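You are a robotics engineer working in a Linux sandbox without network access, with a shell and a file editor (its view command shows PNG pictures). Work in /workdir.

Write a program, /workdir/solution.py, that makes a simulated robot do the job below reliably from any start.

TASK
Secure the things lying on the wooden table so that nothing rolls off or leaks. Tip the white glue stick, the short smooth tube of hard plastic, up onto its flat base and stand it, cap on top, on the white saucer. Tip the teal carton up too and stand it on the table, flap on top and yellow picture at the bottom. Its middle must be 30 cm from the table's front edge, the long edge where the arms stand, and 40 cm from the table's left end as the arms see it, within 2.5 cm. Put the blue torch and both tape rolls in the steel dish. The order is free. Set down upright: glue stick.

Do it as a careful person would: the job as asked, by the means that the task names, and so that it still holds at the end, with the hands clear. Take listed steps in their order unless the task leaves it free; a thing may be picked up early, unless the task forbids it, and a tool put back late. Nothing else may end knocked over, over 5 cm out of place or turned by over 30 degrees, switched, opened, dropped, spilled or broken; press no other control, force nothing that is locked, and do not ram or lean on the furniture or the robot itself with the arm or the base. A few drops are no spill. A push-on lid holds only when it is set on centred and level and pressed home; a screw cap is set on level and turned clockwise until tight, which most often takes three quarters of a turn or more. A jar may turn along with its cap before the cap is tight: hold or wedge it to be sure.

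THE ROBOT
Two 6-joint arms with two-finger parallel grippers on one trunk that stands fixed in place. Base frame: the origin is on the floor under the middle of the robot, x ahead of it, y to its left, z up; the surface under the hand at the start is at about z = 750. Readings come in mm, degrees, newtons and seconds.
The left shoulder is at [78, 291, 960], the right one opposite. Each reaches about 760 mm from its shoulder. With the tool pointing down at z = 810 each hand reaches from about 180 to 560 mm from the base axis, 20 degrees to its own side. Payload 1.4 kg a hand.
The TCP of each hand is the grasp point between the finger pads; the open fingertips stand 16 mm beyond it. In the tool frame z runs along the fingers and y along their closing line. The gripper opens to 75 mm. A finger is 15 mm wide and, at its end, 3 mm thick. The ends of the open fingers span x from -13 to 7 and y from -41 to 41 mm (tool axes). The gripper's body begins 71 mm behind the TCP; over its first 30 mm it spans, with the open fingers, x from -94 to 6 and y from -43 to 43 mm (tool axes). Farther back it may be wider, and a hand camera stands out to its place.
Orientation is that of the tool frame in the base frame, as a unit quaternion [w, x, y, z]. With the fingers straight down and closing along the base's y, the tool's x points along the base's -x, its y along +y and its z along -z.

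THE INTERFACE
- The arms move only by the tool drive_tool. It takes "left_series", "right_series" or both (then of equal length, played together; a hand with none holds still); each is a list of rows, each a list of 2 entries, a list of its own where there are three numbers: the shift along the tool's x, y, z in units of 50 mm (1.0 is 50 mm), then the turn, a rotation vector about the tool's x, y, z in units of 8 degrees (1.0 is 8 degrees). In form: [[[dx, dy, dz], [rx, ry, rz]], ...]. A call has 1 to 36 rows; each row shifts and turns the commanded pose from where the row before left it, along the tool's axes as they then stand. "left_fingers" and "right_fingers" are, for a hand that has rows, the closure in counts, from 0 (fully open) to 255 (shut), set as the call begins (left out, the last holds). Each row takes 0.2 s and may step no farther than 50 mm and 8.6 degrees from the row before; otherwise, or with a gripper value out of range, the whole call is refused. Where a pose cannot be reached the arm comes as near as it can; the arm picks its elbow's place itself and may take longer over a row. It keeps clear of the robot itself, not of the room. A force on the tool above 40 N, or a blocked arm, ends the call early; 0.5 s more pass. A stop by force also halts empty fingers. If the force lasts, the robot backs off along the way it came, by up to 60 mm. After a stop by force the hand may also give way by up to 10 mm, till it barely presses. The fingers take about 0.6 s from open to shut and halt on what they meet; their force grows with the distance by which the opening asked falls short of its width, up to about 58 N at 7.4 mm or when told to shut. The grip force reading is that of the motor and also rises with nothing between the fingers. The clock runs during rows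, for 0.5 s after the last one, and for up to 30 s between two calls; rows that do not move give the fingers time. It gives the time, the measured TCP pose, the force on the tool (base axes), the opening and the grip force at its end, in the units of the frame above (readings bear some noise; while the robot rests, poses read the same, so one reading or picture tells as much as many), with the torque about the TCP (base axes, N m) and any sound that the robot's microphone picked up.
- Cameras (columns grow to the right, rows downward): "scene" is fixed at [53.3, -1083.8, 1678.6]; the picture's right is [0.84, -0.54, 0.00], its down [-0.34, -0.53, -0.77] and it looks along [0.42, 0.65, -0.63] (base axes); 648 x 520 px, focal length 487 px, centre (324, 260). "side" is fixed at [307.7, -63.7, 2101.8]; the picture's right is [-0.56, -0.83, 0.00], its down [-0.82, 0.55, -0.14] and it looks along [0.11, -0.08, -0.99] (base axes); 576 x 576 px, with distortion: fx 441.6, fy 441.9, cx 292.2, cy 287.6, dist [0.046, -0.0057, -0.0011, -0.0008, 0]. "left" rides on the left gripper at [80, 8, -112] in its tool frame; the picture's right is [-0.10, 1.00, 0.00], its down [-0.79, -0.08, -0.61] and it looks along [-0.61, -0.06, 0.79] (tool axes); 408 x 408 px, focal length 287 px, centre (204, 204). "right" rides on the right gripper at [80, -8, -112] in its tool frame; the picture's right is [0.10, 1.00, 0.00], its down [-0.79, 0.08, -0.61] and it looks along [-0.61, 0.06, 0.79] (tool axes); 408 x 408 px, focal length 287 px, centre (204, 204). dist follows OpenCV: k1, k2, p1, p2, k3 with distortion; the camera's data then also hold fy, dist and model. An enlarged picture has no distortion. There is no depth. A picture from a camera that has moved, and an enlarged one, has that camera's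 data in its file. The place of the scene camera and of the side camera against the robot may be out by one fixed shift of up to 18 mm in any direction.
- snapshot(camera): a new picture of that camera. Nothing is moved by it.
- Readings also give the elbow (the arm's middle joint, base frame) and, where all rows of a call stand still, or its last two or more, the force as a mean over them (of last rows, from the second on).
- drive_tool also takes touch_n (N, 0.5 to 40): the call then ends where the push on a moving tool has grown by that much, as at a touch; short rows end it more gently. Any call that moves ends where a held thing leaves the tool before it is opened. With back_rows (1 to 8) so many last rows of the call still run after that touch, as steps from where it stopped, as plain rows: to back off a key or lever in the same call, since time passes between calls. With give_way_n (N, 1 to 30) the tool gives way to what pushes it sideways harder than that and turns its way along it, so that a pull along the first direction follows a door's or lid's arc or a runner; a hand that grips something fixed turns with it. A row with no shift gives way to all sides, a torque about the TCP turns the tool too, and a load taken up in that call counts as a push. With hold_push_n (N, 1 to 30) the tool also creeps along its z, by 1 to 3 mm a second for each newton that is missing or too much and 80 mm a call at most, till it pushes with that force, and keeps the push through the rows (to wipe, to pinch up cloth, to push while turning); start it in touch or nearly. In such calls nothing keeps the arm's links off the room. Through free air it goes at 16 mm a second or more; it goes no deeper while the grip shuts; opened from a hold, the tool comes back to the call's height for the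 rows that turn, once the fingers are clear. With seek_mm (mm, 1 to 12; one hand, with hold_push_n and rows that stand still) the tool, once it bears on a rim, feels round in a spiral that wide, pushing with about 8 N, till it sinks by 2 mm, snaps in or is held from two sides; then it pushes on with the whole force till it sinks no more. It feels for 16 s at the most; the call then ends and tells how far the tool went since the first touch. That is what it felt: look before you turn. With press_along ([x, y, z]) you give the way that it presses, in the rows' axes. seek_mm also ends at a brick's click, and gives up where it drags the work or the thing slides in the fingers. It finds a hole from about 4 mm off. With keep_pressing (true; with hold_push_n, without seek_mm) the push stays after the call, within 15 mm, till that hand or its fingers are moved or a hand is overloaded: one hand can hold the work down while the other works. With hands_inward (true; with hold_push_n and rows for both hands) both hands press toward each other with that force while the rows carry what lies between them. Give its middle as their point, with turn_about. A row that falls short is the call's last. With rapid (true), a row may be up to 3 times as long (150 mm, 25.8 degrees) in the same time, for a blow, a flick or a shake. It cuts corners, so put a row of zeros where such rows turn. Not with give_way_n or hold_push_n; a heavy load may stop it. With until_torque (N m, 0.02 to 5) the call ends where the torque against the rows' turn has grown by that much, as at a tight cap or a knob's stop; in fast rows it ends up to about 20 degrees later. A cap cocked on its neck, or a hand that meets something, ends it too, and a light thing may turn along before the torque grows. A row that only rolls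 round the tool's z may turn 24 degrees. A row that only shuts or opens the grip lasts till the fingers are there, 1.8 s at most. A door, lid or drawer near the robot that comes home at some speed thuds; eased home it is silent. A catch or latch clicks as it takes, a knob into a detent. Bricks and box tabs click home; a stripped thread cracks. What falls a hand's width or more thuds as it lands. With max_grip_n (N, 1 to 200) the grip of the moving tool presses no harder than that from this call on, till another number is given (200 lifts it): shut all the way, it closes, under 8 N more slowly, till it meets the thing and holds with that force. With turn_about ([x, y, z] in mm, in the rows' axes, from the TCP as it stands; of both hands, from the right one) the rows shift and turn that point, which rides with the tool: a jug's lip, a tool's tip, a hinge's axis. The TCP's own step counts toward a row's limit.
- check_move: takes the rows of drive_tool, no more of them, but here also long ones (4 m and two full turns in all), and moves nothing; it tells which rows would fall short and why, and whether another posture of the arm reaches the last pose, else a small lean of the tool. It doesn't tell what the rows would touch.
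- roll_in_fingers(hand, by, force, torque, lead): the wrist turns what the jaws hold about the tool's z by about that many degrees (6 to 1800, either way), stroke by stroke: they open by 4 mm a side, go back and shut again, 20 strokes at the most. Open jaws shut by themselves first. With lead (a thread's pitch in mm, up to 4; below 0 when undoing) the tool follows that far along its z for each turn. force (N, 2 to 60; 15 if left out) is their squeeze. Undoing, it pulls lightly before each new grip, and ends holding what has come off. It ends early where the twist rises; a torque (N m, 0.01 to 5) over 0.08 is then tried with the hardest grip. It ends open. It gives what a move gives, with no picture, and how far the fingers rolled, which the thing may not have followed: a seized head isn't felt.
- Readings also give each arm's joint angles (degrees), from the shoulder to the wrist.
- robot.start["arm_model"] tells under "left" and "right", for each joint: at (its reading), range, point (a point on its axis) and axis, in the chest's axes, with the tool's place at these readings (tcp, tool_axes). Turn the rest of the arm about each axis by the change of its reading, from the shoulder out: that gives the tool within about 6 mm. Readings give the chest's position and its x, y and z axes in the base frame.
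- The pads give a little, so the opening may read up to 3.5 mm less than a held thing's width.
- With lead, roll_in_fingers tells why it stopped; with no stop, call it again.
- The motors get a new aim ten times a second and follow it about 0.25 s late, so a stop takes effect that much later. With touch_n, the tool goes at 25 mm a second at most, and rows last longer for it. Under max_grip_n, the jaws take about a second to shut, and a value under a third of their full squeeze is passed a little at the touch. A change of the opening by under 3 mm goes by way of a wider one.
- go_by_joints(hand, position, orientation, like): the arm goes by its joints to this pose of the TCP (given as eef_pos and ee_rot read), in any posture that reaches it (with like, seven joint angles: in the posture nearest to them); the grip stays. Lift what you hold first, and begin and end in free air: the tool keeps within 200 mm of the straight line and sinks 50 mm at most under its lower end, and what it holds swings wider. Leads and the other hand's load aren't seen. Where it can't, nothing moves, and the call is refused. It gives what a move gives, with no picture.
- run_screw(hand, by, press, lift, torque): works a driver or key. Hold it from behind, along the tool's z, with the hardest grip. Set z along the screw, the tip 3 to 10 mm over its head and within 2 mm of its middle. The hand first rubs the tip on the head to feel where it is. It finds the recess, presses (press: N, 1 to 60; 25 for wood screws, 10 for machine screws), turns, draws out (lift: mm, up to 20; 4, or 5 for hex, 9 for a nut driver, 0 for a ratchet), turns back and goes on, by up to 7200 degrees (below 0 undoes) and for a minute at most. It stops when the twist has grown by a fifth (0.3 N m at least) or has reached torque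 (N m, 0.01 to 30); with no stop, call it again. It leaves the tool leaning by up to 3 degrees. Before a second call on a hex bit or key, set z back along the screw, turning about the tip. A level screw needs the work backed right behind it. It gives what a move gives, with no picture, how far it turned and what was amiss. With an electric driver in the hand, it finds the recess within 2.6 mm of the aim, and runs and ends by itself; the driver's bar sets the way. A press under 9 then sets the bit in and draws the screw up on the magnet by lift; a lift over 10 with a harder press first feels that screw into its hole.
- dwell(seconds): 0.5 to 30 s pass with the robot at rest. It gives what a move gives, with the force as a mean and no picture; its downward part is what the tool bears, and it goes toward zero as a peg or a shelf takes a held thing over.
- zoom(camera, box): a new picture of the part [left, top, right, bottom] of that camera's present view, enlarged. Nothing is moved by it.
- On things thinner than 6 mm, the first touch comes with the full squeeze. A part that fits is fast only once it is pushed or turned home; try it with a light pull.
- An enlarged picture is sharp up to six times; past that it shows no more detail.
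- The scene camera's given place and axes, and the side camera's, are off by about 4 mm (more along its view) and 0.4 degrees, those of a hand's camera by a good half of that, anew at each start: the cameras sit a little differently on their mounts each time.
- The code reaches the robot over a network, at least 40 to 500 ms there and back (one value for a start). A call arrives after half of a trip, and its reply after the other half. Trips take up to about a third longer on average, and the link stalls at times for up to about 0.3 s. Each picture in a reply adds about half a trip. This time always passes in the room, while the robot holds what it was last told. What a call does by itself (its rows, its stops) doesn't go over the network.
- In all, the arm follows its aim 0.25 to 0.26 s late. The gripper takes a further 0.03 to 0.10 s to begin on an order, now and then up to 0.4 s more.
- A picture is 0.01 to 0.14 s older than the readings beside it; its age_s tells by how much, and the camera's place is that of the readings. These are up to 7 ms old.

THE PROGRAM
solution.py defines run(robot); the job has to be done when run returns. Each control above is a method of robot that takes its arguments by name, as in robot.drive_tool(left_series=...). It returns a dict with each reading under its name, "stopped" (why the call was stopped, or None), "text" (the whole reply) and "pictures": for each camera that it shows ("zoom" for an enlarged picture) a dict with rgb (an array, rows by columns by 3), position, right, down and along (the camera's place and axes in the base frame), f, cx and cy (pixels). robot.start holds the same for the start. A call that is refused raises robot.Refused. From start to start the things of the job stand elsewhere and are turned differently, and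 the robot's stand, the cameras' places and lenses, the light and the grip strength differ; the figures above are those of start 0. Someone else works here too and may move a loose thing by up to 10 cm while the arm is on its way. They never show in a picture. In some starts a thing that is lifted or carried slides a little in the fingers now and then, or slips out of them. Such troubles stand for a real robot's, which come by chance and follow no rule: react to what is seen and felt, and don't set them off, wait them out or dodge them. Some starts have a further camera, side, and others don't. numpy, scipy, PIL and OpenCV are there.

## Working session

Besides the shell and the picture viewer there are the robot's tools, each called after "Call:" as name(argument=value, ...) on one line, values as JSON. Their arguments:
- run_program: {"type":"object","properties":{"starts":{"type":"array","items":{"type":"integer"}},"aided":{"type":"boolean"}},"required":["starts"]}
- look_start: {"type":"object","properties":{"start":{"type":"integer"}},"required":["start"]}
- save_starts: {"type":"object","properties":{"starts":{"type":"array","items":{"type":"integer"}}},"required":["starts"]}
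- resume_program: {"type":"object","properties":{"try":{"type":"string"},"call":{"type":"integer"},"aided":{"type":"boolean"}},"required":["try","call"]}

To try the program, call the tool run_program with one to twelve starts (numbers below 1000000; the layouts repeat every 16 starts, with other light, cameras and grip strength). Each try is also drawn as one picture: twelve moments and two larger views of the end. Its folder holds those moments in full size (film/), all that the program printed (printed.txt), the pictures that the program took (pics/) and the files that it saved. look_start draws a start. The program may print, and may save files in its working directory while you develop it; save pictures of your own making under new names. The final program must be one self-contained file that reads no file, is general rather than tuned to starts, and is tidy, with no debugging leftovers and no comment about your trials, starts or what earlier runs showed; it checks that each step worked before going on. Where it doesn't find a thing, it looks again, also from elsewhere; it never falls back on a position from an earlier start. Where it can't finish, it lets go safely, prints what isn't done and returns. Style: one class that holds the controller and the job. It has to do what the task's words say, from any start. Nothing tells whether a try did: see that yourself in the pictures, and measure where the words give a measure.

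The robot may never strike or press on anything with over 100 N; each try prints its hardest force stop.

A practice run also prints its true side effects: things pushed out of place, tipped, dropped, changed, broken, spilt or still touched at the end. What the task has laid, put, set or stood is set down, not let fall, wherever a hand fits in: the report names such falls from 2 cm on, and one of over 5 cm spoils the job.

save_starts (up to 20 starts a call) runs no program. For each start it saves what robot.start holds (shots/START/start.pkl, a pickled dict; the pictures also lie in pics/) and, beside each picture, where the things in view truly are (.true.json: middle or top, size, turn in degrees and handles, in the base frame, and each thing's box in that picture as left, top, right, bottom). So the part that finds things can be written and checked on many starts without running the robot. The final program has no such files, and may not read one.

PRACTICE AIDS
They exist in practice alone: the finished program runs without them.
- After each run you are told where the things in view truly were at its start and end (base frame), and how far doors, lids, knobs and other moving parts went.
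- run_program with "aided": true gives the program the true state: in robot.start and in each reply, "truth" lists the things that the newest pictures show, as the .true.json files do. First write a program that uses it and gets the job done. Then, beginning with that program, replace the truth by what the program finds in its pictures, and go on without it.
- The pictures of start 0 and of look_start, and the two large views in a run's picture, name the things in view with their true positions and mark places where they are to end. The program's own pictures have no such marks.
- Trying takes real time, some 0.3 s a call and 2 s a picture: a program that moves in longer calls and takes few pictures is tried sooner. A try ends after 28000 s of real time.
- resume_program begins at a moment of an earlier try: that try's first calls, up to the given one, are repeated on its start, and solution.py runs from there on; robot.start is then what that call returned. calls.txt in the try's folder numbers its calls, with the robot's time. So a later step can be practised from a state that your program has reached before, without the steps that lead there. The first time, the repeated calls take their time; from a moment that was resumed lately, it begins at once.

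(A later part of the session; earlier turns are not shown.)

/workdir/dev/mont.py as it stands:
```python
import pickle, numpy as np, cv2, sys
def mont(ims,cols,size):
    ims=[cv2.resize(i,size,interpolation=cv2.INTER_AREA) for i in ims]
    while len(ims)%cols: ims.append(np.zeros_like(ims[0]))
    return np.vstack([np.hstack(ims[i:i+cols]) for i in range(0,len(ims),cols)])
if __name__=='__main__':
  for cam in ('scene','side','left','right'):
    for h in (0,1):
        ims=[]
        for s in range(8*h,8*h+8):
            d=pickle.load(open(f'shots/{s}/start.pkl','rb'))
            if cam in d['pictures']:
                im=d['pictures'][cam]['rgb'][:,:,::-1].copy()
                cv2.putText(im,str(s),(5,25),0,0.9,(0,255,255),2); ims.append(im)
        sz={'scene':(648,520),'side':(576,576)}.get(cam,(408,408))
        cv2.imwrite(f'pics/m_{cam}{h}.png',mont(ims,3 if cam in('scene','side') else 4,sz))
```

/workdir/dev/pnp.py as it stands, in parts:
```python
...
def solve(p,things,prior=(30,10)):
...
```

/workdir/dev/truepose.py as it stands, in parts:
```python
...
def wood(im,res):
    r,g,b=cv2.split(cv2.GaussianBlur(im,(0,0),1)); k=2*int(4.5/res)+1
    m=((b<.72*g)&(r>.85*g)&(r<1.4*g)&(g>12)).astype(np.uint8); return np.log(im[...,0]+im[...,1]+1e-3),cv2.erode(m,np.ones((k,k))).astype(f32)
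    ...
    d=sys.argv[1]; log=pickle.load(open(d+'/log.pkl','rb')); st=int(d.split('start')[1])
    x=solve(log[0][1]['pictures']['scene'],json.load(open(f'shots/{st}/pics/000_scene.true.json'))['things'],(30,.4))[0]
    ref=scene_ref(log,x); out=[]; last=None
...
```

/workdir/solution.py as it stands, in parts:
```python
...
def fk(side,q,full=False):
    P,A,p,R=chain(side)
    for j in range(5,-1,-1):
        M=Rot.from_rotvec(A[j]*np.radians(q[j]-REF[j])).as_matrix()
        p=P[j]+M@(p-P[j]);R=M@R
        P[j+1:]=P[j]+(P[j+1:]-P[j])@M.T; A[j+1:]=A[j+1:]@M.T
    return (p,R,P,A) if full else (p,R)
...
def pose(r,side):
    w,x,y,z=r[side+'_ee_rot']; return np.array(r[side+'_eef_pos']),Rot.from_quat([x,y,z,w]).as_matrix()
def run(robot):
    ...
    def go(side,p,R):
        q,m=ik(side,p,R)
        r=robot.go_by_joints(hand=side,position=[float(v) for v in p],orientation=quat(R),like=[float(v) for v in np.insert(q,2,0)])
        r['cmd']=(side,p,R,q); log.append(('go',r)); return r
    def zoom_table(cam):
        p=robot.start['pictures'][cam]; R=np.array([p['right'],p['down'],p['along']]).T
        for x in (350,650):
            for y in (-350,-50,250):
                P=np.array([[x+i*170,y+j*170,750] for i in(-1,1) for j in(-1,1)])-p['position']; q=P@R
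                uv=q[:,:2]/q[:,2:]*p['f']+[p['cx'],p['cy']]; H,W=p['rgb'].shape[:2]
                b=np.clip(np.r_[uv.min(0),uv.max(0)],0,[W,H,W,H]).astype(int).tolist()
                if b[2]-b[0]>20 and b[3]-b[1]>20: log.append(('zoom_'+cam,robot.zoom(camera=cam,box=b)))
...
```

View /workdir/pics/t.png

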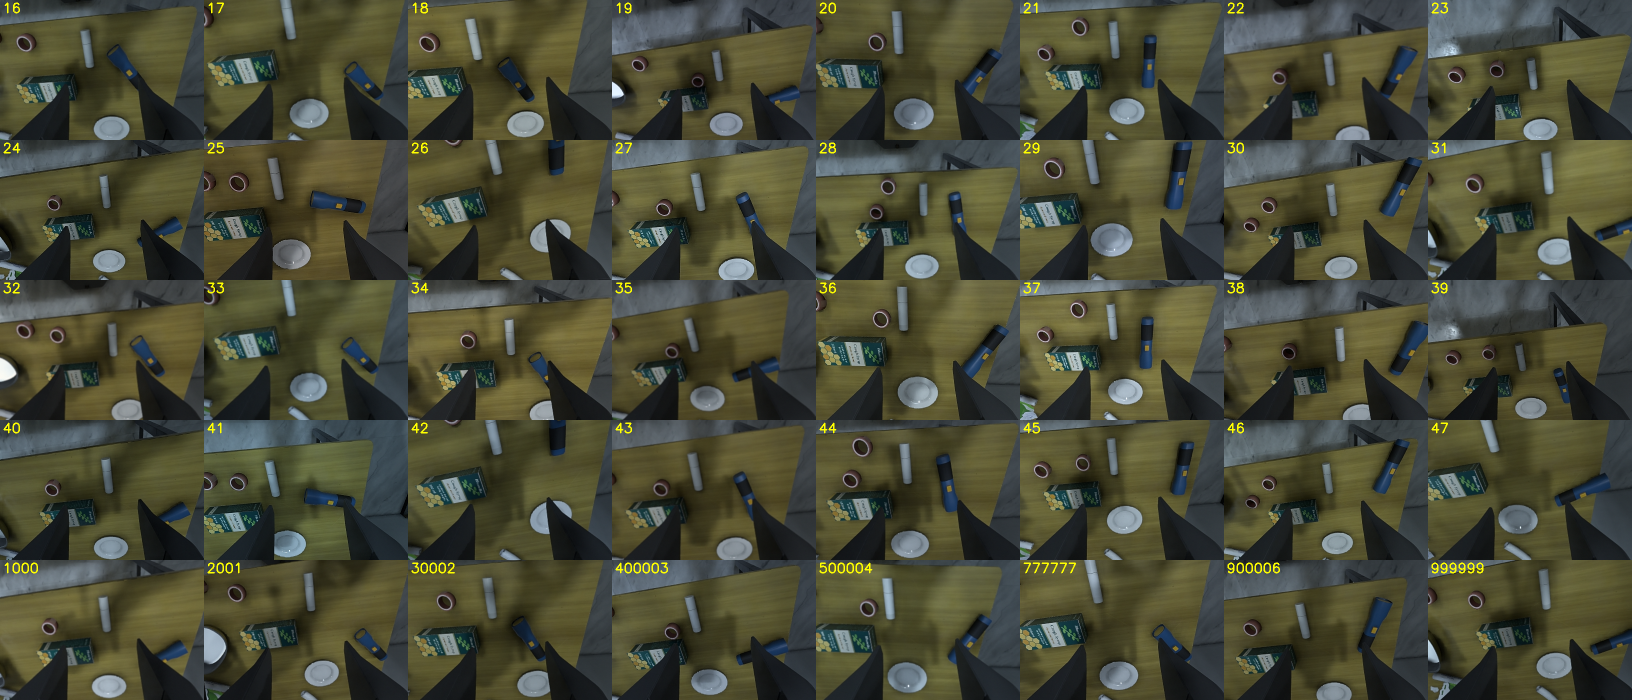

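```bash
mkdir -p /workdir/dev/src && cd /workdir/dev && cat > src/00_head.py <<'E'
"""Stand up the glue stick and the carton, and put the torch and the tape rolls in the dish.

Lengths are in mm and angles in degrees.  A pose is a 4 x 4 matrix in the base frame.
"""
from types import SimpleNamespace

import cv2
import numpy as np
from scipy.optimize import least_squares
from scipy.spatial.transform import Rotation

X, Y, Z = np.eye(3)
TABLE = 750.0

# The arms: link lengths, and each hand camera's place and axes in the tool frame.
SIDES = {"left": 1, "right": -1}
UPPER_ARM, FOREARM, ELBOW_KINK = 264.0, 252.24, 13.76
WRIST, HAND, HAND_OFFSET = 74.0, 166.3, 44.0
CAMERA_AT, CAMERA_RIGHT, CAMERA_ALONG = (79.6, 7.7, -111.3), (-0.0974, 0.9952, 0.0), (-0.6091, -0.0596, 0.7909)
PARKED = np.array([-100.0, -25.0, 80.0, 80.0, 90.0, 0.0])
READY = np.array([-10.0, -5.0, 100.0, 80.0, 90.0, 0.0])

# The part of the table's plane that is mapped: least x, least y, depth, width.
MAP = (150.0, -560.0, 660, 1040)


E
cat > src/10_geo.py <<'E'
class TableJob:
    """The controller of both arms and the job that they do."""

    class Trouble(Exception):
        """A step didn't work."""

    def __init__(self, robot):
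        self.robot = robot
        self.reading = robot.start
        ranges = np.delete(robot.start["arm_model"]["left"]["range"], 2, axis=0)
        self.low, self.high = ranges.T
        self.aim = {side: self.read_pose(side) for side in SIDES}
        self.errors = {side: np.zeros(15) for side in SIDES}
        self.sights = []
        self.camera_error = np.zeros(6)
        self.grain = None

    # ---------------------------------------------------------------- geometry

    @staticmethod
    def pose(at=(0, 0, 0), turn=(0, 0, 0), axes=None):
        """Poses from places and either rotation vectors or matrices of axes."""
        if axes is None:
            turn = np.radians(turn)
            axes = Rotation.from_rotvec(turn.reshape(-1, 3)).as_matrix().reshape(turn.shape + (3,))
        at = np.asarray(at, float)
        out = np.zeros(np.broadcast_shapes(at.shape[:-1], axes.shape[:-2]) + (4, 4))
        out[..., :3, :3], out[..., :3, 3], out[..., 3, 3] = axes, at, 1
        return out

    @staticmethod
    def carry(pose, points):
        return points @ np.swapaxes(pose[..., :3, :3], -1, -2) + pose[..., None, :3, 3]

    @staticmethod
    def turn_of(pose):
        return np.degrees(Rotation.from_matrix(pose[..., :3, :3]).as_rotvec())

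    def nudge(self, pose, step):
        """The pose shifted by step[:3] and turned about its own origin by step[3:], in base axes."""
        return self.pose(pose[:3, 3] + step[..., :3], axes=self.pose(turn=step[..., 3:])[..., :3, :3] @ pose[:3, :3])

    # ---------------------------------------------------------------- the arms' model

    def forward(self, side, joints):
        """The tool's pose at these joint angles, and the elbow, wrist and wrist centre."""
        sign = SIDES[side]
        pan, lift, bend, pitch, swing, roll = np.moveaxis(np.radians(joints), -1, 0)[..., None]
        out = np.cos(pan) * X - sign * np.sin(pan) * Y
        across = np.cross(Z, out)
        upper, fore, down = (np.sin(a) * out + np.cos(a) * Z
                             for a in (lift, lift + bend - np.radians(ELBOW_KINK), lift + bend + pitch))
        elbow = np.array([60.0, 300 * sign, 960]) + 20 * out + UPPER_ARM * upper
        wrist = elbow + FOREARM * fore
        centre = wrist + WRIST * down
        z = np.sin(swing) * down - sign * np.cos(swing) * across
        inward = np.cross(across, down)
        x = np.cos(roll) * inward - sign * np.sin(roll) * np.cross(z, inward)
        tool = self.pose(centre + HAND * z + HAND_OFFSET * x, axes=np.stack([x, np.cross(z, x), z], -1))
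        return tool, np.stack([elbow, wrist, centre], -2)

    def inverse(self, side, tool):
        """The joint angles for a pose of the tool, and by how much the arm is longer than needed."""
        sign = SIDES[side]
        x, z = tool[..., :3, 0], tool[..., :3, 2]
        centre = tool[..., :3, 3] - HAND * z - HAND_OFFSET * x - [60.0, 300 * sign, 960]
        pan = np.arctan2(centre[..., 1], centre[..., 0])
        out = np.cos(pan)[..., None] * X + np.sin(pan)[..., None] * Y
        across = np.cross(Z, out)
        pitch = np.arctan2((z * out).sum(-1), z[..., 2])
        ahead = np.hypot(centre[..., 0], centre[..., 1]) - 20 - WRIST * np.sin(pitch)
        above = centre[..., 2] - WRIST * np.cos(pitch)
        span = np.hypot(ahead, above)
        lift = np.arctan2(ahead, above) - np.arccos(np.clip(
            (UPPER_ARM ** 2 + span ** 2 - FOREARM ** 2) / (2 * UPPER_ARM * span), -1, 1))
        bend = np.radians(ELBOW_KINK) + np.arccos(np.clip(
            (span ** 2 - UPPER_ARM ** 2 - FOREARM ** 2) / (2 * UPPER_ARM * FOREARM), -1, 1))
        inward = np.cos(pitch)[..., None] * out - np.sin(pitch)[..., None] * Z
        swing = np.arccos(np.clip(-sign * (z * across).sum(-1), -1, 1))
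        roll = -sign * np.arctan2((x * np.cross(z, inward)).sum(-1), (x * inward).sum(-1))
        pitch = (pitch - lift - bend + np.pi) % (2 * np.pi) - np.pi
        joints = np.degrees(np.stack([-sign * pan, lift, bend, pitch, swing, roll], -1))
        return joints, UPPER_ARM + FOREARM - span

    def tool_at(self, side, joints, errors=None):
        """Where the tool truly is when the joints read so."""
        errors = self.errors[side] if errors is None else errors
        return self.pose(errors[6:9]) @ self.forward(side, joints + errors[:6])[0]

    def joints_for(self, side, tool):
        """What the joints read when the tool truly is there, and their least distance from any limit."""
        errors = self.errors[side]
        joints, spare = self.inverse(side, self.pose(-errors[6:9]) @ tool)
        read = joints - errors[:6]
        room = np.minimum(np.minimum(joints, read) - self.low, self.high - np.maximum(joints, read)).min(-1)
        return read, np.minimum(room, spare / 2)

    def mount(self, side, errors=None):
        """The hand camera's pose in the tool frame."""
        errors = self.errors[side] if errors is None else errors
        mirror = np.array([1, SIDES[side], 1])
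        right, along = CAMERA_RIGHT * mirror * SIDES[side], CAMERA_ALONG * mirror
        return self.nudge(self.camera_pose(CAMERA_AT * mirror, right, along), errors[9:])

    def camera_pose(self, position, right, along):
        u, _, v = np.linalg.svd(np.stack([right, np.cross(along, right), along], 1))
        return self.pose(position, axes=u @ v)

    def read_pose(self, side):
        axes = Rotation.from_quat(np.roll(self.reading[side + "_ee_rot"], -1)).as_matrix()
        return self.pose(self.reading[side + "_eef_pos"], axes=axes)

    def joints(self, side):
        return self.inverse(side, self.read_pose(side))[0]

    def tool(self, side):
        return self.tool_at(side, self.joints(side))

E
cat > src/20_motion.py <<'E'
    # ---------------------------------------------------------------- motion

    def drive(self, side, path, **options):
        """Command one row for each set of joint angles in the path; returns why the arm stopped, if it did."""
        poses = self.forward(side, np.asarray(path, float))[0]
        for first in range(0, len(poses), 36):
            part = poses[first:first + 36]
            steps = np.linalg.inv(np.concatenate([self.aim[side][None], part[:-1]])) @ part
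            rows = np.stack([steps[:, :3, 3] / 50, self.turn_of(steps) / 8], 1).tolist()
            self.reading = self.robot.drive_tool(**{side + "_series": rows}, **options)
            self.aim[side] = part[-1]
            if self.reading["stopped"]:
                self.aim[side] = self.read_pose(side)
                return self.reading["stopped"]
        return None

    def aimed(self, side):
        return self.inverse(side, self.aim[side])[0]

    def rows_along(self, side, corners, stride=36.0):
        """Joint angles from the present aim through these corners, evenly paced with a soft start and stop."""
        corners = np.vstack([self.aimed(side), corners])
        share = np.linspace(0, len(corners) - 1, 40 * len(corners))
        fine = np.stack([np.interp(share, np.arange(len(corners)), column) for column in corners.T], 1)
        poses = self.forward(side, fine)[0]
        steps = np.linalg.inv(poses[:-1]) @ poses[1:]
        cost = np.maximum(np.linalg.norm(steps[:, :3, 3], axis=1) / stride,
                          np.linalg.norm(self.turn_of(steps), axis=1) / min(7.5, stride / 3))
        cost = np.r_[0, np.cumsum(cost + 1e-9)]
        count = int(cost[-1]) + 5
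        pace = np.minimum(1, np.minimum(np.arange(1, count + 1), np.arange(count, 0, -1)) / 3)
        marks = np.cumsum(pace) / pace.sum() * cost[-1]
        return np.stack([np.interp(marks, cost, column) for column in fine.T], 1)

    def jump(self, side, joints):
        """Go by the joints through free air; this also makes the commanded pose known exactly."""
        target = self.forward(side, joints)[0]
        self.reading = self.robot.go_by_joints(
            hand=side, position=target[:3, 3].tolist(), like=np.insert(joints, 2, 0).tolist(),
            orientation=np.roll(Rotation.from_matrix(target[:3, :3]).as_quat(), 1).tolist())
        self.aim[side] = target

E
cat > src/30_pictures.py <<'E'
    # ---------------------------------------------------------------- pictures

    def picture(self, camera, box=None):
        """An enlarged picture of a camera, with the camera's corrected pose."""
        height, width = self.robot.start["pictures"][camera]["rgb"].shape[:2]
        box = np.clip([0, 0, width, height] if box is None else box, 0, [width, height] * 2)
        data = self.robot.zoom(camera=camera, box=[int(edge) for edge in box])["pictures"]["zoom"]
        shot = self.view(camera, data)
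        shot.rgb = data["rgb"].astype(np.float32)
        return shot

    def view(self, camera, data=None):
        """A camera's lens and present pose, without a picture."""
        data = self.robot.start["pictures"][camera] if data is None else data
        shot = SimpleNamespace(camera=camera, size=np.array(data["rgb"].shape[1::-1]), f=data["f"],
                               middle=np.array([data["cx"], data["cy"]]) - 0.5)
        if camera in SIDES:
            shot.joints = self.joints(camera)
        else:
            shot.stated = self.camera_pose(data["position"], data["right"], data["along"])
        self.place_camera(shot)
        return shot

    def place_camera(self, shot):
        if shot.camera in SIDES:
            shot.pose = self.tool_at(shot.camera, shot.joints) @ self.mount(shot.camera)
        else:
            shot.pose = self.nudge(shot.stated, self.camera_error * (shot.camera == "scene"))

    @staticmethod
    def project(shot, points):
        local = (points - shot.pose[:3, 3]) @ shot.pose[:3, :3]
        return shot.middle + shot.f * local[..., :2] / np.maximum(local[..., 2:], 1e-3)

    @staticmethod
    def hit(camera, rays, height=TABLE):
        """Where rays, given in a camera's axes, meet a level plane."""
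        rays = rays @ np.swapaxes(camera[..., :3, :3], -1, -2)
        origin = camera[..., None, :3, 3]
        return origin + rays * (height - origin[..., 2:]) / rays[..., 2:]

    @staticmethod
    def sample(image, at):
        """The image's values at (column, row) places; zero outside it."""
        flat = np.asarray(at, np.float32).reshape(-1, at.shape[-2], 2)
        return cv2.remap(image, flat, None, cv2.INTER_LINEAR).reshape(at.shape[:-1] + image.shape[2:])

    @staticmethod
    def from_above(shot, image, corner, shape, pitch=1.0, height=TABLE):
        """An image of the shot redrawn on a level plane, with rows along x and columns along y."""
        lens = np.array([[shot.f, 0, shot.middle[0]], [0, shot.f, shot.middle[1]], [0, 0, 1]])
        warp = lens @ shot.pose[:3, :3].T @ np.c_[pitch * Y, pitch * X, np.r_[corner, height] - shot.pose[:3, 3]]
        out = cv2.warpPerspective(image, warp, shape[::-1], flags=cv2.INTER_LINEAR | cv2.WARP_INVERSE_MAP)
        out[warp[2, 0] * np.arange(shape[1]) + warp[2, 1] * np.arange(shape[0])[:, None] + warp[2, 2] <= 0] = 0
        return out

    @staticmethod
    def blur(image, mask, sigma):
        """A blur that takes in the masked pixels only."""
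        return cv2.GaussianBlur(image * mask, (0, 0), sigma) / (cv2.GaussianBlur(mask, (0, 0), sigma) + 1e-6)

    @staticmethod
    def is_wood(rgb):
        red, green, blue = cv2.split(cv2.GaussianBlur(rgb, (0, 0), 1))
        return (blue < 0.76 * green) & (red > 0.82 * green) & (red < 1.45 * green) & (green > 10)

    def survey(self, camera="scene"):
        """Enlarged pictures of the working part of the table, joined into one of even brightness."""
        whole = self.view(camera)
        grid = np.stack(np.meshgrid(np.linspace(170, 730, 15), np.linspace(-480, 450, 24), [TABLE]), -1).reshape(-1, 3)
        spots = self.project(whole, grid)
        low, high = np.clip([spots.min(0), spots.max(0)], 0, whole.size).astype(int)
        scale = np.clip(1.25 * np.linalg.norm(whole.pose[:3, 3] - [450, 0, TABLE]) / whole.f, 2, 4)
        tile = (whole.size / scale).astype(int)
        counts = np.maximum(np.ceil((high - low - 8) / (tile - 8)), 1).astype(int)
        joined = SimpleNamespace(**vars(whole))
        joined.f, joined.middle = whole.f * scale, (whole.middle - low) * scale
        joined.size = ((high - low) * scale).astype(int)
        total, weight = np.zeros((*joined.size[::-1], 3), np.float32), np.zeros(joined.size[::-1], np.float32)
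        for top in np.linspace(low[1], max(high[1] - tile[1], 0), counts[1]):
            for left in np.linspace(low[0], max(high[0] - tile[0], 0), counts[0]):
                if not np.all((spots > [left, top]) & (spots < tile + [left, top]), axis=1).any():
                    continue
                shot = self.picture(camera, [left, top, left + tile[0], top + tile[1]])
                ratio = joined.f / shot.f
                warp = np.c_[ratio * np.eye(2), joined.middle - ratio * shot.middle]
                fade = np.minimum.outer(*[np.minimum(np.arange(n), np.arange(n)[::-1]) for n in shot.size[::-1]])
                fade = cv2.warpAffine(np.clip(fade - 1, 0, 20).astype(np.float32), warp, tuple(joined.size))
                rgb = cv2.warpAffine(shot.rgb, warp, tuple(joined.size), flags=cv2.INTER_CUBIC)
                shared = (fade > 0) & (weight > 0)
                if shared.sum() > 200:
                    rgb *= (total[shared] / weight[shared, None]).sum() / rgb[shared].sum()
                total += rgb * fade[..., None]
                weight += fade
        joined.rgb = np.maximum(total, 0) / np.maximum(weight, 1e-6)[..., None]
        return joined

E
cat > src/40_calib.py <<'E'
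    # ---------------------------------------------------------------- calibration on the wood's grain

    def grain_of(self, shot, corner, shape, pitch, sigma):
        """The wood's grain seen from above, band-passed and of even contrast, and where there is wood."""
        rgb = self.from_above(shot, shot.rgb, corner, shape, pitch)
        rim = 2 * int(4.5 / pitch) + 1
        mask = cv2.erode(self.is_wood(rgb).astype(np.float32), np.ones((rim, rim)))
        light = np.log(rgb[..., 0] + rgb[..., 1] + 1e-3)
        band = (self.blur(light, mask, sigma / pitch) - self.blur(light, mask, 3 * sigma / pitch)) * mask
        return band / np.sqrt(self.blur(band * band, mask, 8 / pitch) + 1e-5), cv2.erode(mask, np.ones((3, 3)))

    def map_grain(self, overview):
        """Keep the grain, coarse and fine, with its slopes, as the map that the hand cameras are placed on."""
        self.grain = []
        for sigma in (2.0, 1.2):
            band, mask = self.grain_of(overview, MAP[:2], MAP[2:], 1.0, sigma)
            self.grain.append(cv2.merge([band, *np.gradient(band), mask]))

    def on_map(self, image, points):
        return self.sample(image, points[..., 1::-1] - MAP[1::-1])

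    def grain_points(self, shot, pitch, sigma):
        """Shuffled points of the grain in a hand's picture: rays, values, slopes along y, and lines' headings."""
        origin = shot.pose[:3, 3]
        reach = np.clip(1.5 * (origin[2] - TABLE), 280, 420)
        size = int(2 * reach / pitch)
        band, mask = self.grain_of(shot, origin[:2] - reach, (size, size), pitch, sigma)
        cells = np.argwhere(mask > 0)
        cells = np.random.default_rng(0).permutation(cells[np.hypot(*(cells * pitch - reach).T) < reach])[:20000]
        points = np.c_[origin[:2] - reach + cells * pitch, np.full(len(cells), TABLE)]
        slope_x, slope_y = np.gradient(band, pitch)
        heading = (cv2.GaussianBlur(part * mask, (0, 0), 8 / pitch)[tuple(cells.T)]
                   for part in (slope_x ** 2 - slope_y ** 2, 2 * slope_x * slope_y, slope_x ** 2 + slope_y ** 2))
        cosine, sine, energy = heading
        return ((points - origin) @ shot.pose[:3, :3], band[tuple(cells.T)], slope_y[tuple(cells.T)],
                (cosine + 1j * sine) / (energy + 1e-9))

    def settle_on_grain(self, camera, rays, values, layer, rounds, damping=0.01):
        """Refine a camera's pose until its grain lies on the map's; returns the pose and their correlation."""
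        for _ in range(rounds):
            points = self.hit(camera, rays)
            arms = points - camera[:3, 3]
            found = self.on_map(layer, points)
            slope = np.c_[found[:, 1:3], -(found[:, 1:3] * arms[:, :2]).sum(1) / arms[:, 2]]
            rates = np.c_[slope, np.radians(np.cross(arms, slope))]
            seen = found[:, 3] > 0.99
            misfit = values - found[:, 0]
            weighted = rates * (0.1 * seen / (1 + misfit ** 2))[:, None]
            camera = self.nudge(camera, 1.5 * np.linalg.solve(weighted.T @ rates + damping * np.eye(6),
                                                              weighted.T @ misfit))
        ours, theirs = values[seen], found[seen, 0]
        return camera, (ours @ theirs) / np.sqrt((ours @ ours) * (theirs @ theirs) + 1e-9) * (seen.mean() > 0.3)

    def search_grain(self, shot):
        """Bring a hand camera that may be several degrees off near its true pose."""
        rays, _, _, heading = (part[:1500] for part in self.grain_points(shot, 1.5, 1.3))
        if len(rays) < 1500:
            return
        rays = rays @ shot.pose[:3, :3].T
        lever = np.linalg.inv(self.mount(shot.camera))

        def turned(camera, turn):
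            return self.nudge(camera @ lever, np.r_[0, 0, 0, turn]) @ np.linalg.inv(lever)

        def crooked(lean):
            line = np.array([lean[0], 1, lean[1]]) - rays * lean[1] / rays[:, 2:]
            return np.r_[abs(heading) ** 3 * (np.arctan2(-line[:, 0], line[:, 1]) - np.angle(heading) / 2), lean * 0.05]

        # The grain runs along the table, which gives two angles; the third, the height and x are searched.
        lean = least_squares(crooked, [0, 0], loss="cauchy", f_scale=0.02).x
        shot.pose = turned(shot.pose, np.degrees([-lean[1], 0, lean[0]]))
        rays, values, _, _ = self.grain_points(shot, 2.0, 2.0)
        band = np.ascontiguousarray(self.grain[0][..., 0])
        trials = []
        for pitch in range(-9, 10):
            for rise in range(-20, 21, 4):
                cameras = self.pose(np.arange(-30, 31, 2)[:, None] * X + rise * Z) @ turned(shot.pose, pitch * Y)
                fits = self.on_map(band, self.hit(cameras, rays[:800])) @ values[:800]
                trials.append((fits.max(), cameras[fits.argmax()]))
        trials.sort(key=lambda trial: -trial[0])
        shot.pose = max((self.settle_on_grain(camera, rays[:2000], values[:2000], self.grain[0], 8, 0.3)
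                         for _, camera in trials[:12]), key=lambda result: result[1])[0]

    def locate_camera(self, shot, search):
        """Find a hand camera's true pose from the grain; returns whether that succeeded."""
        if search:
            self.search_grain(shot)
        else:
            rays, values, _, _ = self.grain_points(shot, 2.0, 2.0)
            if len(rays) < 1500:
                return False
            shot.pose = self.settle_on_grain(shot.pose, rays[:3000], values[:3000], self.grain[0], 8, 0.3)[0]
        rays, values, slopes, _ = self.grain_points(shot, 1.2, 1.2)
        if len(rays) < 5000:
            return False
        camera = self.settle_on_grain(shot.pose, rays[:5000], values[:5000], self.grain[1], 6)[0]
        # Only scratches and specks tell the place along the grain.
        shifts = np.arange(-35, 36)
        cameras = self.pose(shifts[:, None] * Y) @ camera
        fits = self.on_map(np.ascontiguousarray(self.grain[1][..., 2]), self.hit(cameras, rays)) @ slopes
        best = fits.argmax()
        shot.pose, match = self.settle_on_grain(cameras[best], rays, values, self.grain[1], 10)
        shot.rays = rays[:24]
        shot.match = match
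        return match > 0.55 and fits[best] > 1.6 * fits[abs(shifts - shifts[best]) > 6].max()

    def learn_from(self, shot, search=False):
        """Place a hand's picture on the map and, if that works, keep it for the calibration."""
        if self.locate_camera(shot, search):
            shot.points = self.hit(shot.pose, shot.rays)
            self.sights.append(shot)
            self.fit_errors([shot.camera])
            return True
        self.place_camera(shot)
        return False

    def fit_errors(self, sides, overview=None):
        """Fit the joints' zeros, the shoulders' places and the cameras' mounts, and with an overview its camera."""
        spread = np.r_[[1.0] * 3, [4.0] * 3, [15.0] * 3, [2.0] * 3, [0.25] * 3]
        sights = {side: [shot for shot in self.sights if shot.camera == side] for side in sides}
        stacks = {side: [np.array([getattr(shot, name) for shot in shots]) for name in ("joints", "rays", "points")]
                  for side, shots in sights.items()}

        def misfit(values):
            parts = [values[-6:] / ([10.0] * 3 + [0.4] * 3)]
            for index, (side, (joints, rays, points)) in enumerate(stacks.items()):
                errors = values[15 * index:15 * index + 15]
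                if overview is not None:
                    seen = (points - overview.pose[:3, 3]) @ overview.pose[:3, :3]
                    points = self.hit(self.nudge(overview.stated, values[-6:]), seen)
                cameras = self.tool_at(side, joints, errors) @ self.mount(side, errors)
                parts += [errors / spread, (self.hit(cameras, rays) - points)[..., :2].ravel() / 1.5]
            return np.concatenate(parts)

        start = np.concatenate([self.errors[side] for side in sides] + [self.camera_error])
        values = least_squares(misfit, start, loss="soft_l1", f_scale=2, x_scale="jac", ftol=1e-4).x
        for index, side in enumerate(sides):
            self.errors[side] = values[15 * index:15 * index + 15]
        if overview is not None:
            self.camera_error = values[-6:]

    def looking_down(self, at, lean=0.0, heading=0.0):
        """The tool at a place, leaning forward from straight down and then turned about the vertical."""
        return self.pose(at, heading * Z) @ self.pose(turn=(180 - lean) * Y)

    def calibrate(self, overview):
        """Look at the table from several postures of each arm and learn the arms' and the overview's errors."""
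        self.map_grain(overview)
        for side, sign in SIDES.items():
            self.jump(side, READY)
            for x, y, z, lean, heading in ((400, 230, 950, 0, 0), (450, 230, 920, -15, -85), (400, 60, 930, -10, 40),
                                           (500, 0, 930, 25, -50), (520, 280, 920, 20, 55), (460, 120, 920, -20, 0)):
                target = self.looking_down([x, sign * y, z], lean, sign * heading)
                self.drive(side, self.rows_along(side, self.inverse(side, target)[0]))
                self.learn_from(self.picture(side), search=True)
            self.drive(side, self.rows_along(side, [READY, PARKED]))
            if sum(shot.camera == side for shot in self.sights) < 3:
                raise self.Trouble(f"the {side} hand's camera can't be placed over the table")
        for _ in range(2):
            self.fit_errors(list(SIDES), overview)
            self.place_camera(overview)
            self.map_grain(overview)
            for shot in self.sights:
                self.place_camera(shot)
            self.sights = [shot for shot in self.sights if self.locate_camera(shot, False)]
            for shot in self.sights:
                shot.points = self.hit(shot.pose, shot.rays)
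        self.fit_errors(list(SIDES))

E
cat > rec.py <<'E'
import pickle,copy,numpy as np,time
class Rec:
    """records every call and reply"""
    def __init__(s,robot): s.r=robot; s.start=robot.start; s.Refused=robot.Refused; s.log=[('start',{},robot.start)]
    def __getattr__(s,n):
        f=getattr(s.r,n)
        def g(**k):
            try: r=f(**k)
            except s.Refused as e: s.log.append((n,k,str(e))); raise
            s.log.append((n,k,r)); return r
        return g
    def save(s): pickle.dump(s.log,open('log.pkl','wb'))
class Replay:
    class Refused(Exception): pass
    class End(BaseException): pass
    def __init__(s,path): s.log=pickle.load(open(path+'/log.pkl','rb')); s.start=s.log[0][2]; s.i=0
    def __getattr__(s,n):
        def g(**k):
            s.i+=1
            if s.i>=len(s.log): raise s.End('end of log')
            m,kk,r=s.log[s.i]
            if m!=n: raise s.End(f'call {s.i}: {n} but log has {m}')
            if isinstance(r,str): raise s.Refused(r)
            return r
        return g
E
cat > build.sh <<'E'
#!/bin/bash
# usage: build.sh [experiment file]; without one, the plain solution
cd /workdir/dev; cat src/*.py > core.py
if [ -n "$1" ]; then (cat core.py; echo; echo "import sys; sys.path.insert(0,'/workdir/dev')"; cat $1) > ../solution.py; else cp core.py ../solution.py; fi
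E
chmod +x build.sh
cat > exp1.py <<'E'
from rec import Rec
import traceback
def run(robot):
    R=Rec(robot); j=TableJob(R); np.set_printoptions(precision=2,suppress=True,linewidth=200)
    try:
        for side in SIDES: j.jump(side,READY); j.drive(side,j.rows_along(side,PARKED))
        j.calibrate(j.survey())
        side='left'
        j.drive(side,j.rows_along(side,READY))
        # gripper from several sides
        for k,(lean,head,f) in enumerate(((0,0,0),(0,-90,0),(0,45,0),(50,-20,0),(45,-90,0),(-30,-50,0),(0,-45,255),(60,0,255))):
            T=j.looking_down([470,120,900],lean,head); q,m=j.joints_for(side,T)
            j.drive(side,j.rows_along(side,q),left_fingers=f)
            for cam in('scene','side'):
                v=j.view(cam); c=j.project(v,j.carry(T,np.array([[-10,0,-90.]])))[0]; h=170*v.f/np.linalg.norm(v.pose[:3,3]-T[:3,3])
                j.picture(cam,[c[0]-h,c[1]-h,c[0]+h,c[1]+h])
            j.picture(side)
        # friction: slow steps of single targets
        rng=np.random.default_rng(0)
        for T in (j.looking_down([350,200,860],0,-20),j.looking_down([560,50,880],45,-30)):
            q0=j.joints_for(side,T)[0]; j.drive(side,j.rows_along(side,q0))
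            for i in range(16):
                q=q0+rng.uniform(-1.5,1.5,6); j.drive(side,j.rows_along(side,q,12))
        # touch
        for xy,lean in(((520,-10),30),((470,300),0)):
            T=j.looking_down([*xy,830],lean,-30*(lean>0)); j.drive(side,j.rows_along(side,j.joints_for(side,j.pose(50*Z)@T)[0])); j.drive(side,j.rows_along(side,j.joints_for(side,T)[0]))
            for tn in(3,6):
                path=j.joints_for(side,j.pose(-np.arange(4,85,4)[:,None]*Z)@T)[0]
                st=j.drive(side,path,touch_n=tn); print(st,j.tool(side)[:3,3],j.reading['left_ft_force'])
                for i in range(2): j.drive(side,[j.aimed(side)]*2); print('  ',j.tool(side)[:3,3],j.reading['left_ft_force'])
                j.drive(side,j.rows_along(side,j.joints_for(side,T)[0],15)); print('  back',j.tool(side)[:3,3]-T[:3,3],j.reading['left_ft_force'])
                j.jump(side,j.joints_for(side,T)[0]); print('  jump',j.tool(side)[:3,3]-T[:3,3])
            j.drive(side,j.rows_along(side,j.joints_for(side,j.pose(50*Z)@T)[0]))
    except Exception: traceback.print_exc()
    R.save()
E
./build.sh exp1.py && cd /workdir && python3 - <<'E'
import sys; sys.path.insert(0,'dev')
import pickle, numpy as np, core, kin
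class R: start=pickle.load(open('shots/5/start.pkl','rb'))
j=core.TableJob(R)
for side in ('left','right'):
    q=np.array([20,30,70,50,60,-40.]); T=j.forward(side,q)[0]; p,M=kin.fk(side,q); print(abs(T[:3,3]-p).max(),abs(T[:3,:3]-M).max(),j.inverse(side,T)[0]-q)
    v=j.view(side); d=R.start['pictures'][side]; print(v.pose[:3,3]-d['position'],v.pose[:3,0]-d['right'],v.pose[:3,2]-d['along'])
for x, y, z, lean, heading in ((400, 230, 950, 0, 0), (450, 230, 920, -15, -85), (400, 60, 930, -10, 40),(500, 0, 930, 25, -50), (520, 280, 920, 20, 55), (460, 120, 920, -20, 0)):
    print(*[np.round(v) for v in j.joints_for('left',j.looking_down([x,y,z],lean,heading))])
for lean,head in ((0,0),(0,-90),(0,45),(50,-20),(45,-90),(-30,-50),(0,-45),(60,0)): print(*[np.round(v) for v in j.joints_for('left',j.looking_down([470,120,900],lean,head))])
print(j.joints_for('left',j.looking_down([520,-10,770],30,-30)),j.joints_for('left',j.looking_down([470,300,770],0,0)),j.forward('left',core.READY)[0][:3,3])
E
```

```text
0.003446660921667899 5.551115123125783e-16 [ 7.10542736e-15 -2.13162821e-14  0.00000000e+00  4.26325641e-14
 -7.10542736e-15  7.10542736e-15]
[-0.18128901 -0.1554787  -0.0741897 ] [ 0.00125053 -0.00017668 -0.00036695] [-0.00106208 -0.00099789 -0.00072548]
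0.003446660921667899 5.551115123125783e-16 [ 7.10542736e-15 -2.13162821e-14  0.00000000e+00  4.26325641e-14
 -7.10542736e-15  7.10542736e-15]
[ 0.5280063  -0.18201592  0.04393001] [ 4.04323842e-04  4.72671627e-05 -1.80415749e-06] [-0.00063942 -0.00029508 -0.00054989]
[10. 27. 78. 75. 90. 10.] 13.0
[ 21.  38.  71.  78. 103. -63.] 10.0
[26. 41. 63. 80. 81. 66.] 8.0
[ 33.  51.  44.  61.  83. -15.] 9.0
[  4.  39.  65.  65. 107.  58.] 23.0
[ 20.  72.  14. 113.  83.  19.] -25.0
[22. 56. 41. 83. 90. 22.] 5.0
[ 29.  48.  56.  77.  90. -61.] 11.0
[19. 47. 57. 76. 90. 64.] 12.0
[ 25.  12. 122.  -5.  94.   3.] 53.0
[ 13.  32.  86.  49.  46. -72.] 39.0
[ 29.  78.  14. 117. 100. -18.] -36.0
[ 26.  56.  40.  84.  90. -19.] 4.0
[ 32.  13. 129. -17. 117.  17.] 46.0
(array([34.32763709, 57.35060089, 70.32994952, 22.39023645, 92.16227492,
        3.74962494]), np.float64(30.802025962873756)) (array([-0.        , 52.01519062, 78.15107098, 49.8337384 , 90.        ,
       -0.        ]), np.float64(38.16626159828238)) [ 280.00550907  338.79290715 1018.19007582]
```

```bash
cd /workdir/dev && python3 - <<'E'
s=open('src/40_calib.py').read()
a=s.index("            for x, y, z, lean, heading in"); b=s.index("                target = self.looking_down")
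s=s[:a]+"            for x, y, z, lean, heading in LOOKOUTS:\n"+s[b:]
open('src/40_calib.py','w').write(s)
s=open('src/00_head.py').read()
s=s.replace("\n# The part of the table","""
# Where the left hand looks from to calibrate itself (x, y, z, lean, heading); the right one mirrors it.
LOOKOUTS = ((380, 200, 930, 0, 0), (450, 240, 910, 0, -85), (400, 70, 910, 0, 35),
            (510, 60, 920, 28, -45), (500, 130, 910, 18, 55), (370, 150, 900, -12, -25))

# The part of the table""")
open('src/00_head.py','w').write(s)
s=open('exp1.py').read().replace("(-30,-50,0),","(-10,-50,0),").replace("[470,120,900]","[440,120,890]")
open('exp1.py','w').write(s)
E
./build.sh exp1.py && cd /workdir && python3 - <<'E'
import sys; sys.path.insert(0,'dev')
import pickle, numpy as np, core, kin
class R: start=pickle.load(open('shots/5/start.pkl','rb'))
j=core.TableJob(R)
for x, y, z, lean, heading in core.LOOKOUTS:
    print(*[np.round(v) for v in j.joints_for('left',j.looking_down([x,y,z],lean,heading))])
print(j.joints_for('left',j.looking_down([440,120,890],-10,-50)))
E
```

```text
[15. 24. 87. 69. 90. 15.] 19.0
[ 15.  31.  80.  68.  90. -70.] 20.0
[29. 36. 72. 71. 90. 64.] 17.0
[ 27.  39.  67.  47.  82. -16.] 27.0
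[ 22.  47.  54.  76. 108.  77.] 12.0
[26. 40. 73. 80. 90.  1.] 8.0
(array([ 28.89193007,  59.80974246,  37.94409666,  91.5874285 ,
        93.58536583, -20.81505419]), np.float64(-3.5874284965400136))
```

Call:
run_program(starts=[37])

```text
start 37: the program ran to its end; ended at 250 s after 131 calls; force stops 0; side effects: none; picture: runs/006_start37/film.png
truly, at the start (base frame, mm): glue stick middle [314.0, 118.0, 760.0], turned -90.0 degrees; saucer top [543.0, 140.0, 755.0], turned -179.0 degrees; cough syrup carton middle [400.0, 1.0, 771.0], turned 0.0 degrees; table top top [715.0, -250.0, 750.0], turned -90.0 degrees; pocket torch middle [366.0, 204.0, 767.0], turned 0.0 degrees; dressing dish top [364.0, -257.0, 754.0], turned 82.0 degrees; plaster tape roll middle [275.0, 43.0, 762.0], turned 98.0 degrees; plaster tape roll middle [332.0, -63.0, 762.0], turned 73.0 degrees; torch switch middle [369.0, 204.0, 784.0], slid to 0.0 (shut 0.0, open 8.0); steel dressing dish middle [364.0, -257.0, 769.0], turned 82.0 degrees; glue stick cap middle [282.0, 118.0, 760.0], turned -90.0 degrees; carton flap middle [400.0, 73.0, 771.0], turned to -0.0 degrees (shut 0.0, open 88.0); long wrapped bandage middle [566.0, -266.0, 762.0]; saucer middle [543.0, 140.0, 759.0], turned -179.0 degrees
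truly, at the end (base frame, mm): glue stick middle [314.0, 118.0, 760.0], turned -90.0 degrees; saucer top [543.0, 140.0, 755.0], turned -179.0 degrees; cough syrup carton middle [400.0, 1.0, 771.0], turned 0.0 degrees; table top top [715.0, -250.0, 750.0], turned -90.0 degrees; pocket torch middle [366.0, 204.0, 767.0], turned 0.0 degrees; dressing dish top [364.0, -257.0, 754.0], turned 82.0 degrees; plaster tape roll middle [275.0, 43.0, 762.0], turned 98.0 degrees; plaster tape roll middle [332.0, -63.0, 762.0], turned 73.0 degrees; torch switch middle [369.0, 204.0, 784.0], slid to 0.0 (shut 0.0, open 8.0); saucer middle [543.0, 140.0, 759.0], turned -179.0 degrees; carton flap middle [400.0, 73.0, 771.0], turned to -0.0 degrees (shut 0.0, open 88.0); glue stick cap middle [282.0, 118.0, 760.0], turned -90.0 degrees; long gauze roll middle [718.0, 90.0, 763.0]
truly, parts that move: torch switch slides from 0 (shut) to 8 (open) mm: 0 at the start, 0 to 0 on the way, 0 at the end; carton flap turns from 0 (shut) to 88 (open) degrees: -0 at the start, -0 to -0 on the way, -0 at the end; clear case lid turns from 0 (shut) to 95 (open) degrees: -0 at the start, -0 to -0 on the way, -0 at the end; red latch turns from 0 (shut) to 70 (open) degrees: 0 at the start, 0 to 0 on the way, 0 at the end; first-aid box lid turns from 0 (shut) to 90 (open) degrees: -0 at the start, -0 to -0 on the way, -0 at the end
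stopped in row 2 (left hand): the force on the tool changed by as much as was asked; the commanded pose now lies on the row's line, as far along as the tool got [511.41 -29.28 861.45] [-2.1, 0.5, -0.4]
   [510.62 -28.91 861.22] [-2.7, 0.6, -1.5]
   [510.62 -28.91 861.32] [-3.0, 1.6, -0.8]
  back [ 1.51 -0.64  7.12] [-6.0, 3.9, -1.0]
  jump [ 1.6  -0.94  7.34]
stopped in row 21 (left hand): the force on the tool changed by as much as was asked; the commanded pose now lies on the row's line, as far along as the tool got [521.79 -11.34 762.58] [-1.5, 1.3, 0.9]
   [521.79 -11.04 762.28] [2.2, -0.8, 0.7]
   [521.69 -11.04 762.28] [2.1, -1.3, 1.1]
  back [ -4.03   3.13 -14.56] [-0.5, -0.3, -2.6]
  jump [-1.85  1.86 -8.3 ]
stopped in row 2 (left hand): the force on the tool changed by as much as was asked; the commanded pose now lies on the row's line, as far along as the tool got [469.37 299.94 835.13] [-4.9, 0.9, -0.7]
   [469.36 299.54 836.02] [-4.4, -0.1, -0.8]
   [469.36 299.54 836.12] [-3.7, 0.2, -0.6]
  back [ 0.48 -0.46  5.29] [-3.1, -1.3, 0.7]
  jump [ 1.29 -0.55  4.74]
stopped in row 21 (left hand): the force on the tool changed by as much as was asked; the commanded pose now lies on the row's line, as far along as the tool got [472.95 299.25 758.35] [0.4, 0.0, -0.2]
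   [472.95 299.25 758.35] [-0.2, -0.8, 0.0]
   [472.95 299.25 758.35] [-0.5, -0.5, 0.1]
  back [-2.44  0.36 -8.28] [-2.1, -0.1, -2.3]
  jump [-1.26  0.25 -3.99]
```

```bash
cd /workdir && cat > dev/t7.py <<'E'
import sys; sys.path.insert(0,'dev')
from core import *
from rec import *
import time
np.set_printoptions(precision=2,suppress=True,linewidth=200)
R=Replay(sys.argv[1]); j=TableJob(R)
for side in SIDES: j.jump(side,READY); j.drive(side,j.rows_along(side,PARKED))
t=time.time(); ov=j.survey(); print('survey',time.time()-t,ov.size,R.i)
j.calibrate(ov); print('calib',time.time()-t,len(j.sights),j.camera_error); print(j.errors)
for s in j.sights:
    m=j.tool_at(s.camera,s.joints)@j.mount(s.camera); print(s.camera,round(s.match,2),s.pose[:3,3]-m[:3,3],j.turn_of(s.pose@np.linalg.inv(m)))
import json,pnp
st=int(sys.argv[1].split('start')[1]); print(pnp.solve(R.start['pictures']['scene'],json.load(open(f'shots/{st}/pics/000_scene.true.json'))['things'],(30,.4))[0])
pickle.dump((j.errors,j.camera_error,ov,R.i,j.grain),open(sys.argv[1]+'/cal.pkl','wb'))
for n,k,r in R.log[R.i:]:
    if 'touch_n' in k: print(r['text'][:400].replace('\n',' | '))
E
python3 dev/t7.py runs/006_start37
```

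```text
survey 1.2221386432647705 [1123 1107] 10
calib 41.03038549423218 12 [-5.   -3.09  5.03  0.14  0.14 -0.29]
{'left': array([-0.31,  0.38, -0.53, -2.56, -2.66,  1.71, -5.15,  9.64, -5.7 ,  0.77, -2.18, -8.  , -0.1 , -0.14,  0.06]), 'right': array([ 0.68,  0.47,  0.37,  3.02,  1.77,  1.28, 19.84, -2.06, -3.44, -1.2 , -2.48, -3.76, -0.31, -0.29,  0.08])}
left 0.81 [-1.31 -2.39  0.97] [ 0.31 -0.12  0.09]
left 0.8 [-2.86 -0.96  1.33] [ 0.33 -0.35  0.01]
left 0.83 [ 0.22 -1.79  0.11] [0.21 0.01 0.26]
left 0.84 [ 0.09 -4.39  2.67] [0.69 0.15 0.25]
left 0.84 [ 0.43 -0.1   0.96] [-0.06  0.28 -0.13]
left 0.81 [-1.75 -1.9  -0.32] [ 0.32 -0.44  0.34]
right 0.8 [-0.41 -0.36  0.74] [ 0.07  0.07 -0.23]
right 0.72 [-1.19 -0.33 -0.2 ] [ 0.06 -0.09  0.07]
right 0.77 [ 1.29 -0.    0.97] [ 0.12  0.01 -0.01]
right 0.86 [1.09 2.59 2.21] [-0.54  0.21  0.12]
right 0.76 [ 0.82 -0.66  2.38] [0.38 0.45 0.02]
right 0.73 [-0.36 -2.   -0.67] [ 0.2  -0.18 -0.09]
[-23.21   1.82   7.51  -0.05  -0.32  -0.07]
clock: 211.1 | left_eef_pos: [510.6, -28.1, 861.7] | left_ee_rot: [0.256, 0.284, 0.911, -0.156] | left_ft_force: [-2.1, 0.5, -0.4] | left_torque: [-0.02, -0.02, 0.01] | left_width: 0.0 | left_grip_force: 41.0 | left_joint angles: [33.4, 47.3, 0.0, 69.1, 29.6, 81.3, 1.4] | left_elbow: [243.2, 181.1, 1139.2] | right_eef_pos: [23.0, -510.7, 1188.1] | right_ee_rot: [0.247, 0.708, 0.593, -0.292] | right_ft_force: [0.4, -0.4
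clock: 220.8 | left_eef_pos: [520.3, -9.1, 765.9] | left_ee_rot: [0.238, 0.262, 0.934, -0.039] | left_ft_force: [-1.5, 1.3, 0.9] | left_torque: [-0.04, 0.01, -0.01] | left_width: 0.0 | left_grip_force: 40.8 | left_joint angles: [35.1, 59.9, 0.0, 65.7, 27.0, 94.7, 2.6] | left_elbow: [264.1, 158.8, 1095.4] | right_eef_pos: [23.2, -510.7, 1188.1] | right_ee_rot: [0.247, 0.708, 0.593, -0.292] | right_ft_force: [0.2, 0.3, -
clock: 233.6 | left_eef_pos: [462.1, 297.4, 844.1] | left_ee_rot: [-0.024, 0.017, 0.999, 0.026] | left_ft_force: [-4.9, 0.9, -0.7] | left_torque: [0.03, -0.02, 0.03] | left_width: 0.0 | left_grip_force: 40.7 | left_joint angles: [1.6, 46.8, 0.0, 70.6, 65.5, 92.9, -0.3] | left_elbow: [274.9, 293.3, 1141.0] | right_eef_pos: [23.2, -510.7, 1188.1] | right_ee_rot: [0.247, 0.708, 0.593, -0.292] | right_ft_force: [0.8, -0.3,
clock: 243.0 | left_eef_pos: [465.7, 296.7, 767.4] | left_ee_rot: [-0.02, 0.017, 0.999, 0.025] | left_ft_force: [0.4, 0.0, -0.2] | left_torque: [0.03, 0.02, 0.03] | left_width: 0.0 | left_grip_force: 41.2 | left_joint angles: [1.7, 53.6, 0.0, 76.3, 52.4, 92.8, -0.3] | left_elbow: [290.2, 296.3, 1116.3] | right_eef_pos: [23.2, -510.7, 1188.1] | right_ee_rot: [0.247, 0.708, 0.593, -0.292] | right_ft_force: [-0.5, 0.4, -0
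```

```bash
cd /workdir && cat > dev/t8.py <<'E'
import sys; sys.path.insert(0,'dev')
from core import *
from rec import *
from mont import mont
R=Replay('runs/006_start37'); j=TableJob(R)
j.errors,j.camera_error,ov,R.i,j.grain=pickle.load(open('runs/006_start37/cal.pkl','rb'))
ims=[]
for n,k,r in R.log[R.i+1:]:
    if n=='drive_tool': j.reading=r
    if n=='zoom' and k['camera']!='left':
        s=j.view(k['camera'],r['pictures']['zoom']); im=np.clip(255*(r['pictures']['zoom']['rgb'][:,:,::-1]/255)**.6,0,255).astype(np.uint8).copy()
        if k['camera']=='side': continue
        T=j.tool('left')@j.pose([0,0,-8])
        for P,c in(([[0,0,16],[0,0,-71]],(0,0,255)),([[-94,-43,-71],[6,-43,-71],[6,43,-71],[-94,43,-71],[-94,-43,-71]],(0,255,0)),([[-44,0,-71],[-44,0,-166]],(255,255,0)),([[80,8,-112],[-44,0,-112]],(255,0,255))):
            cv2.polylines(im,[j.project(s,j.carry(T,np.array(P,float))).round().astype(np.int32)],False,c,1)
        ims.append(im)
cv2.imwrite('pics/t.png',mont(ims,4,(440,353)))
E
python3 dev/t8.py
```

```text
(no output)
```

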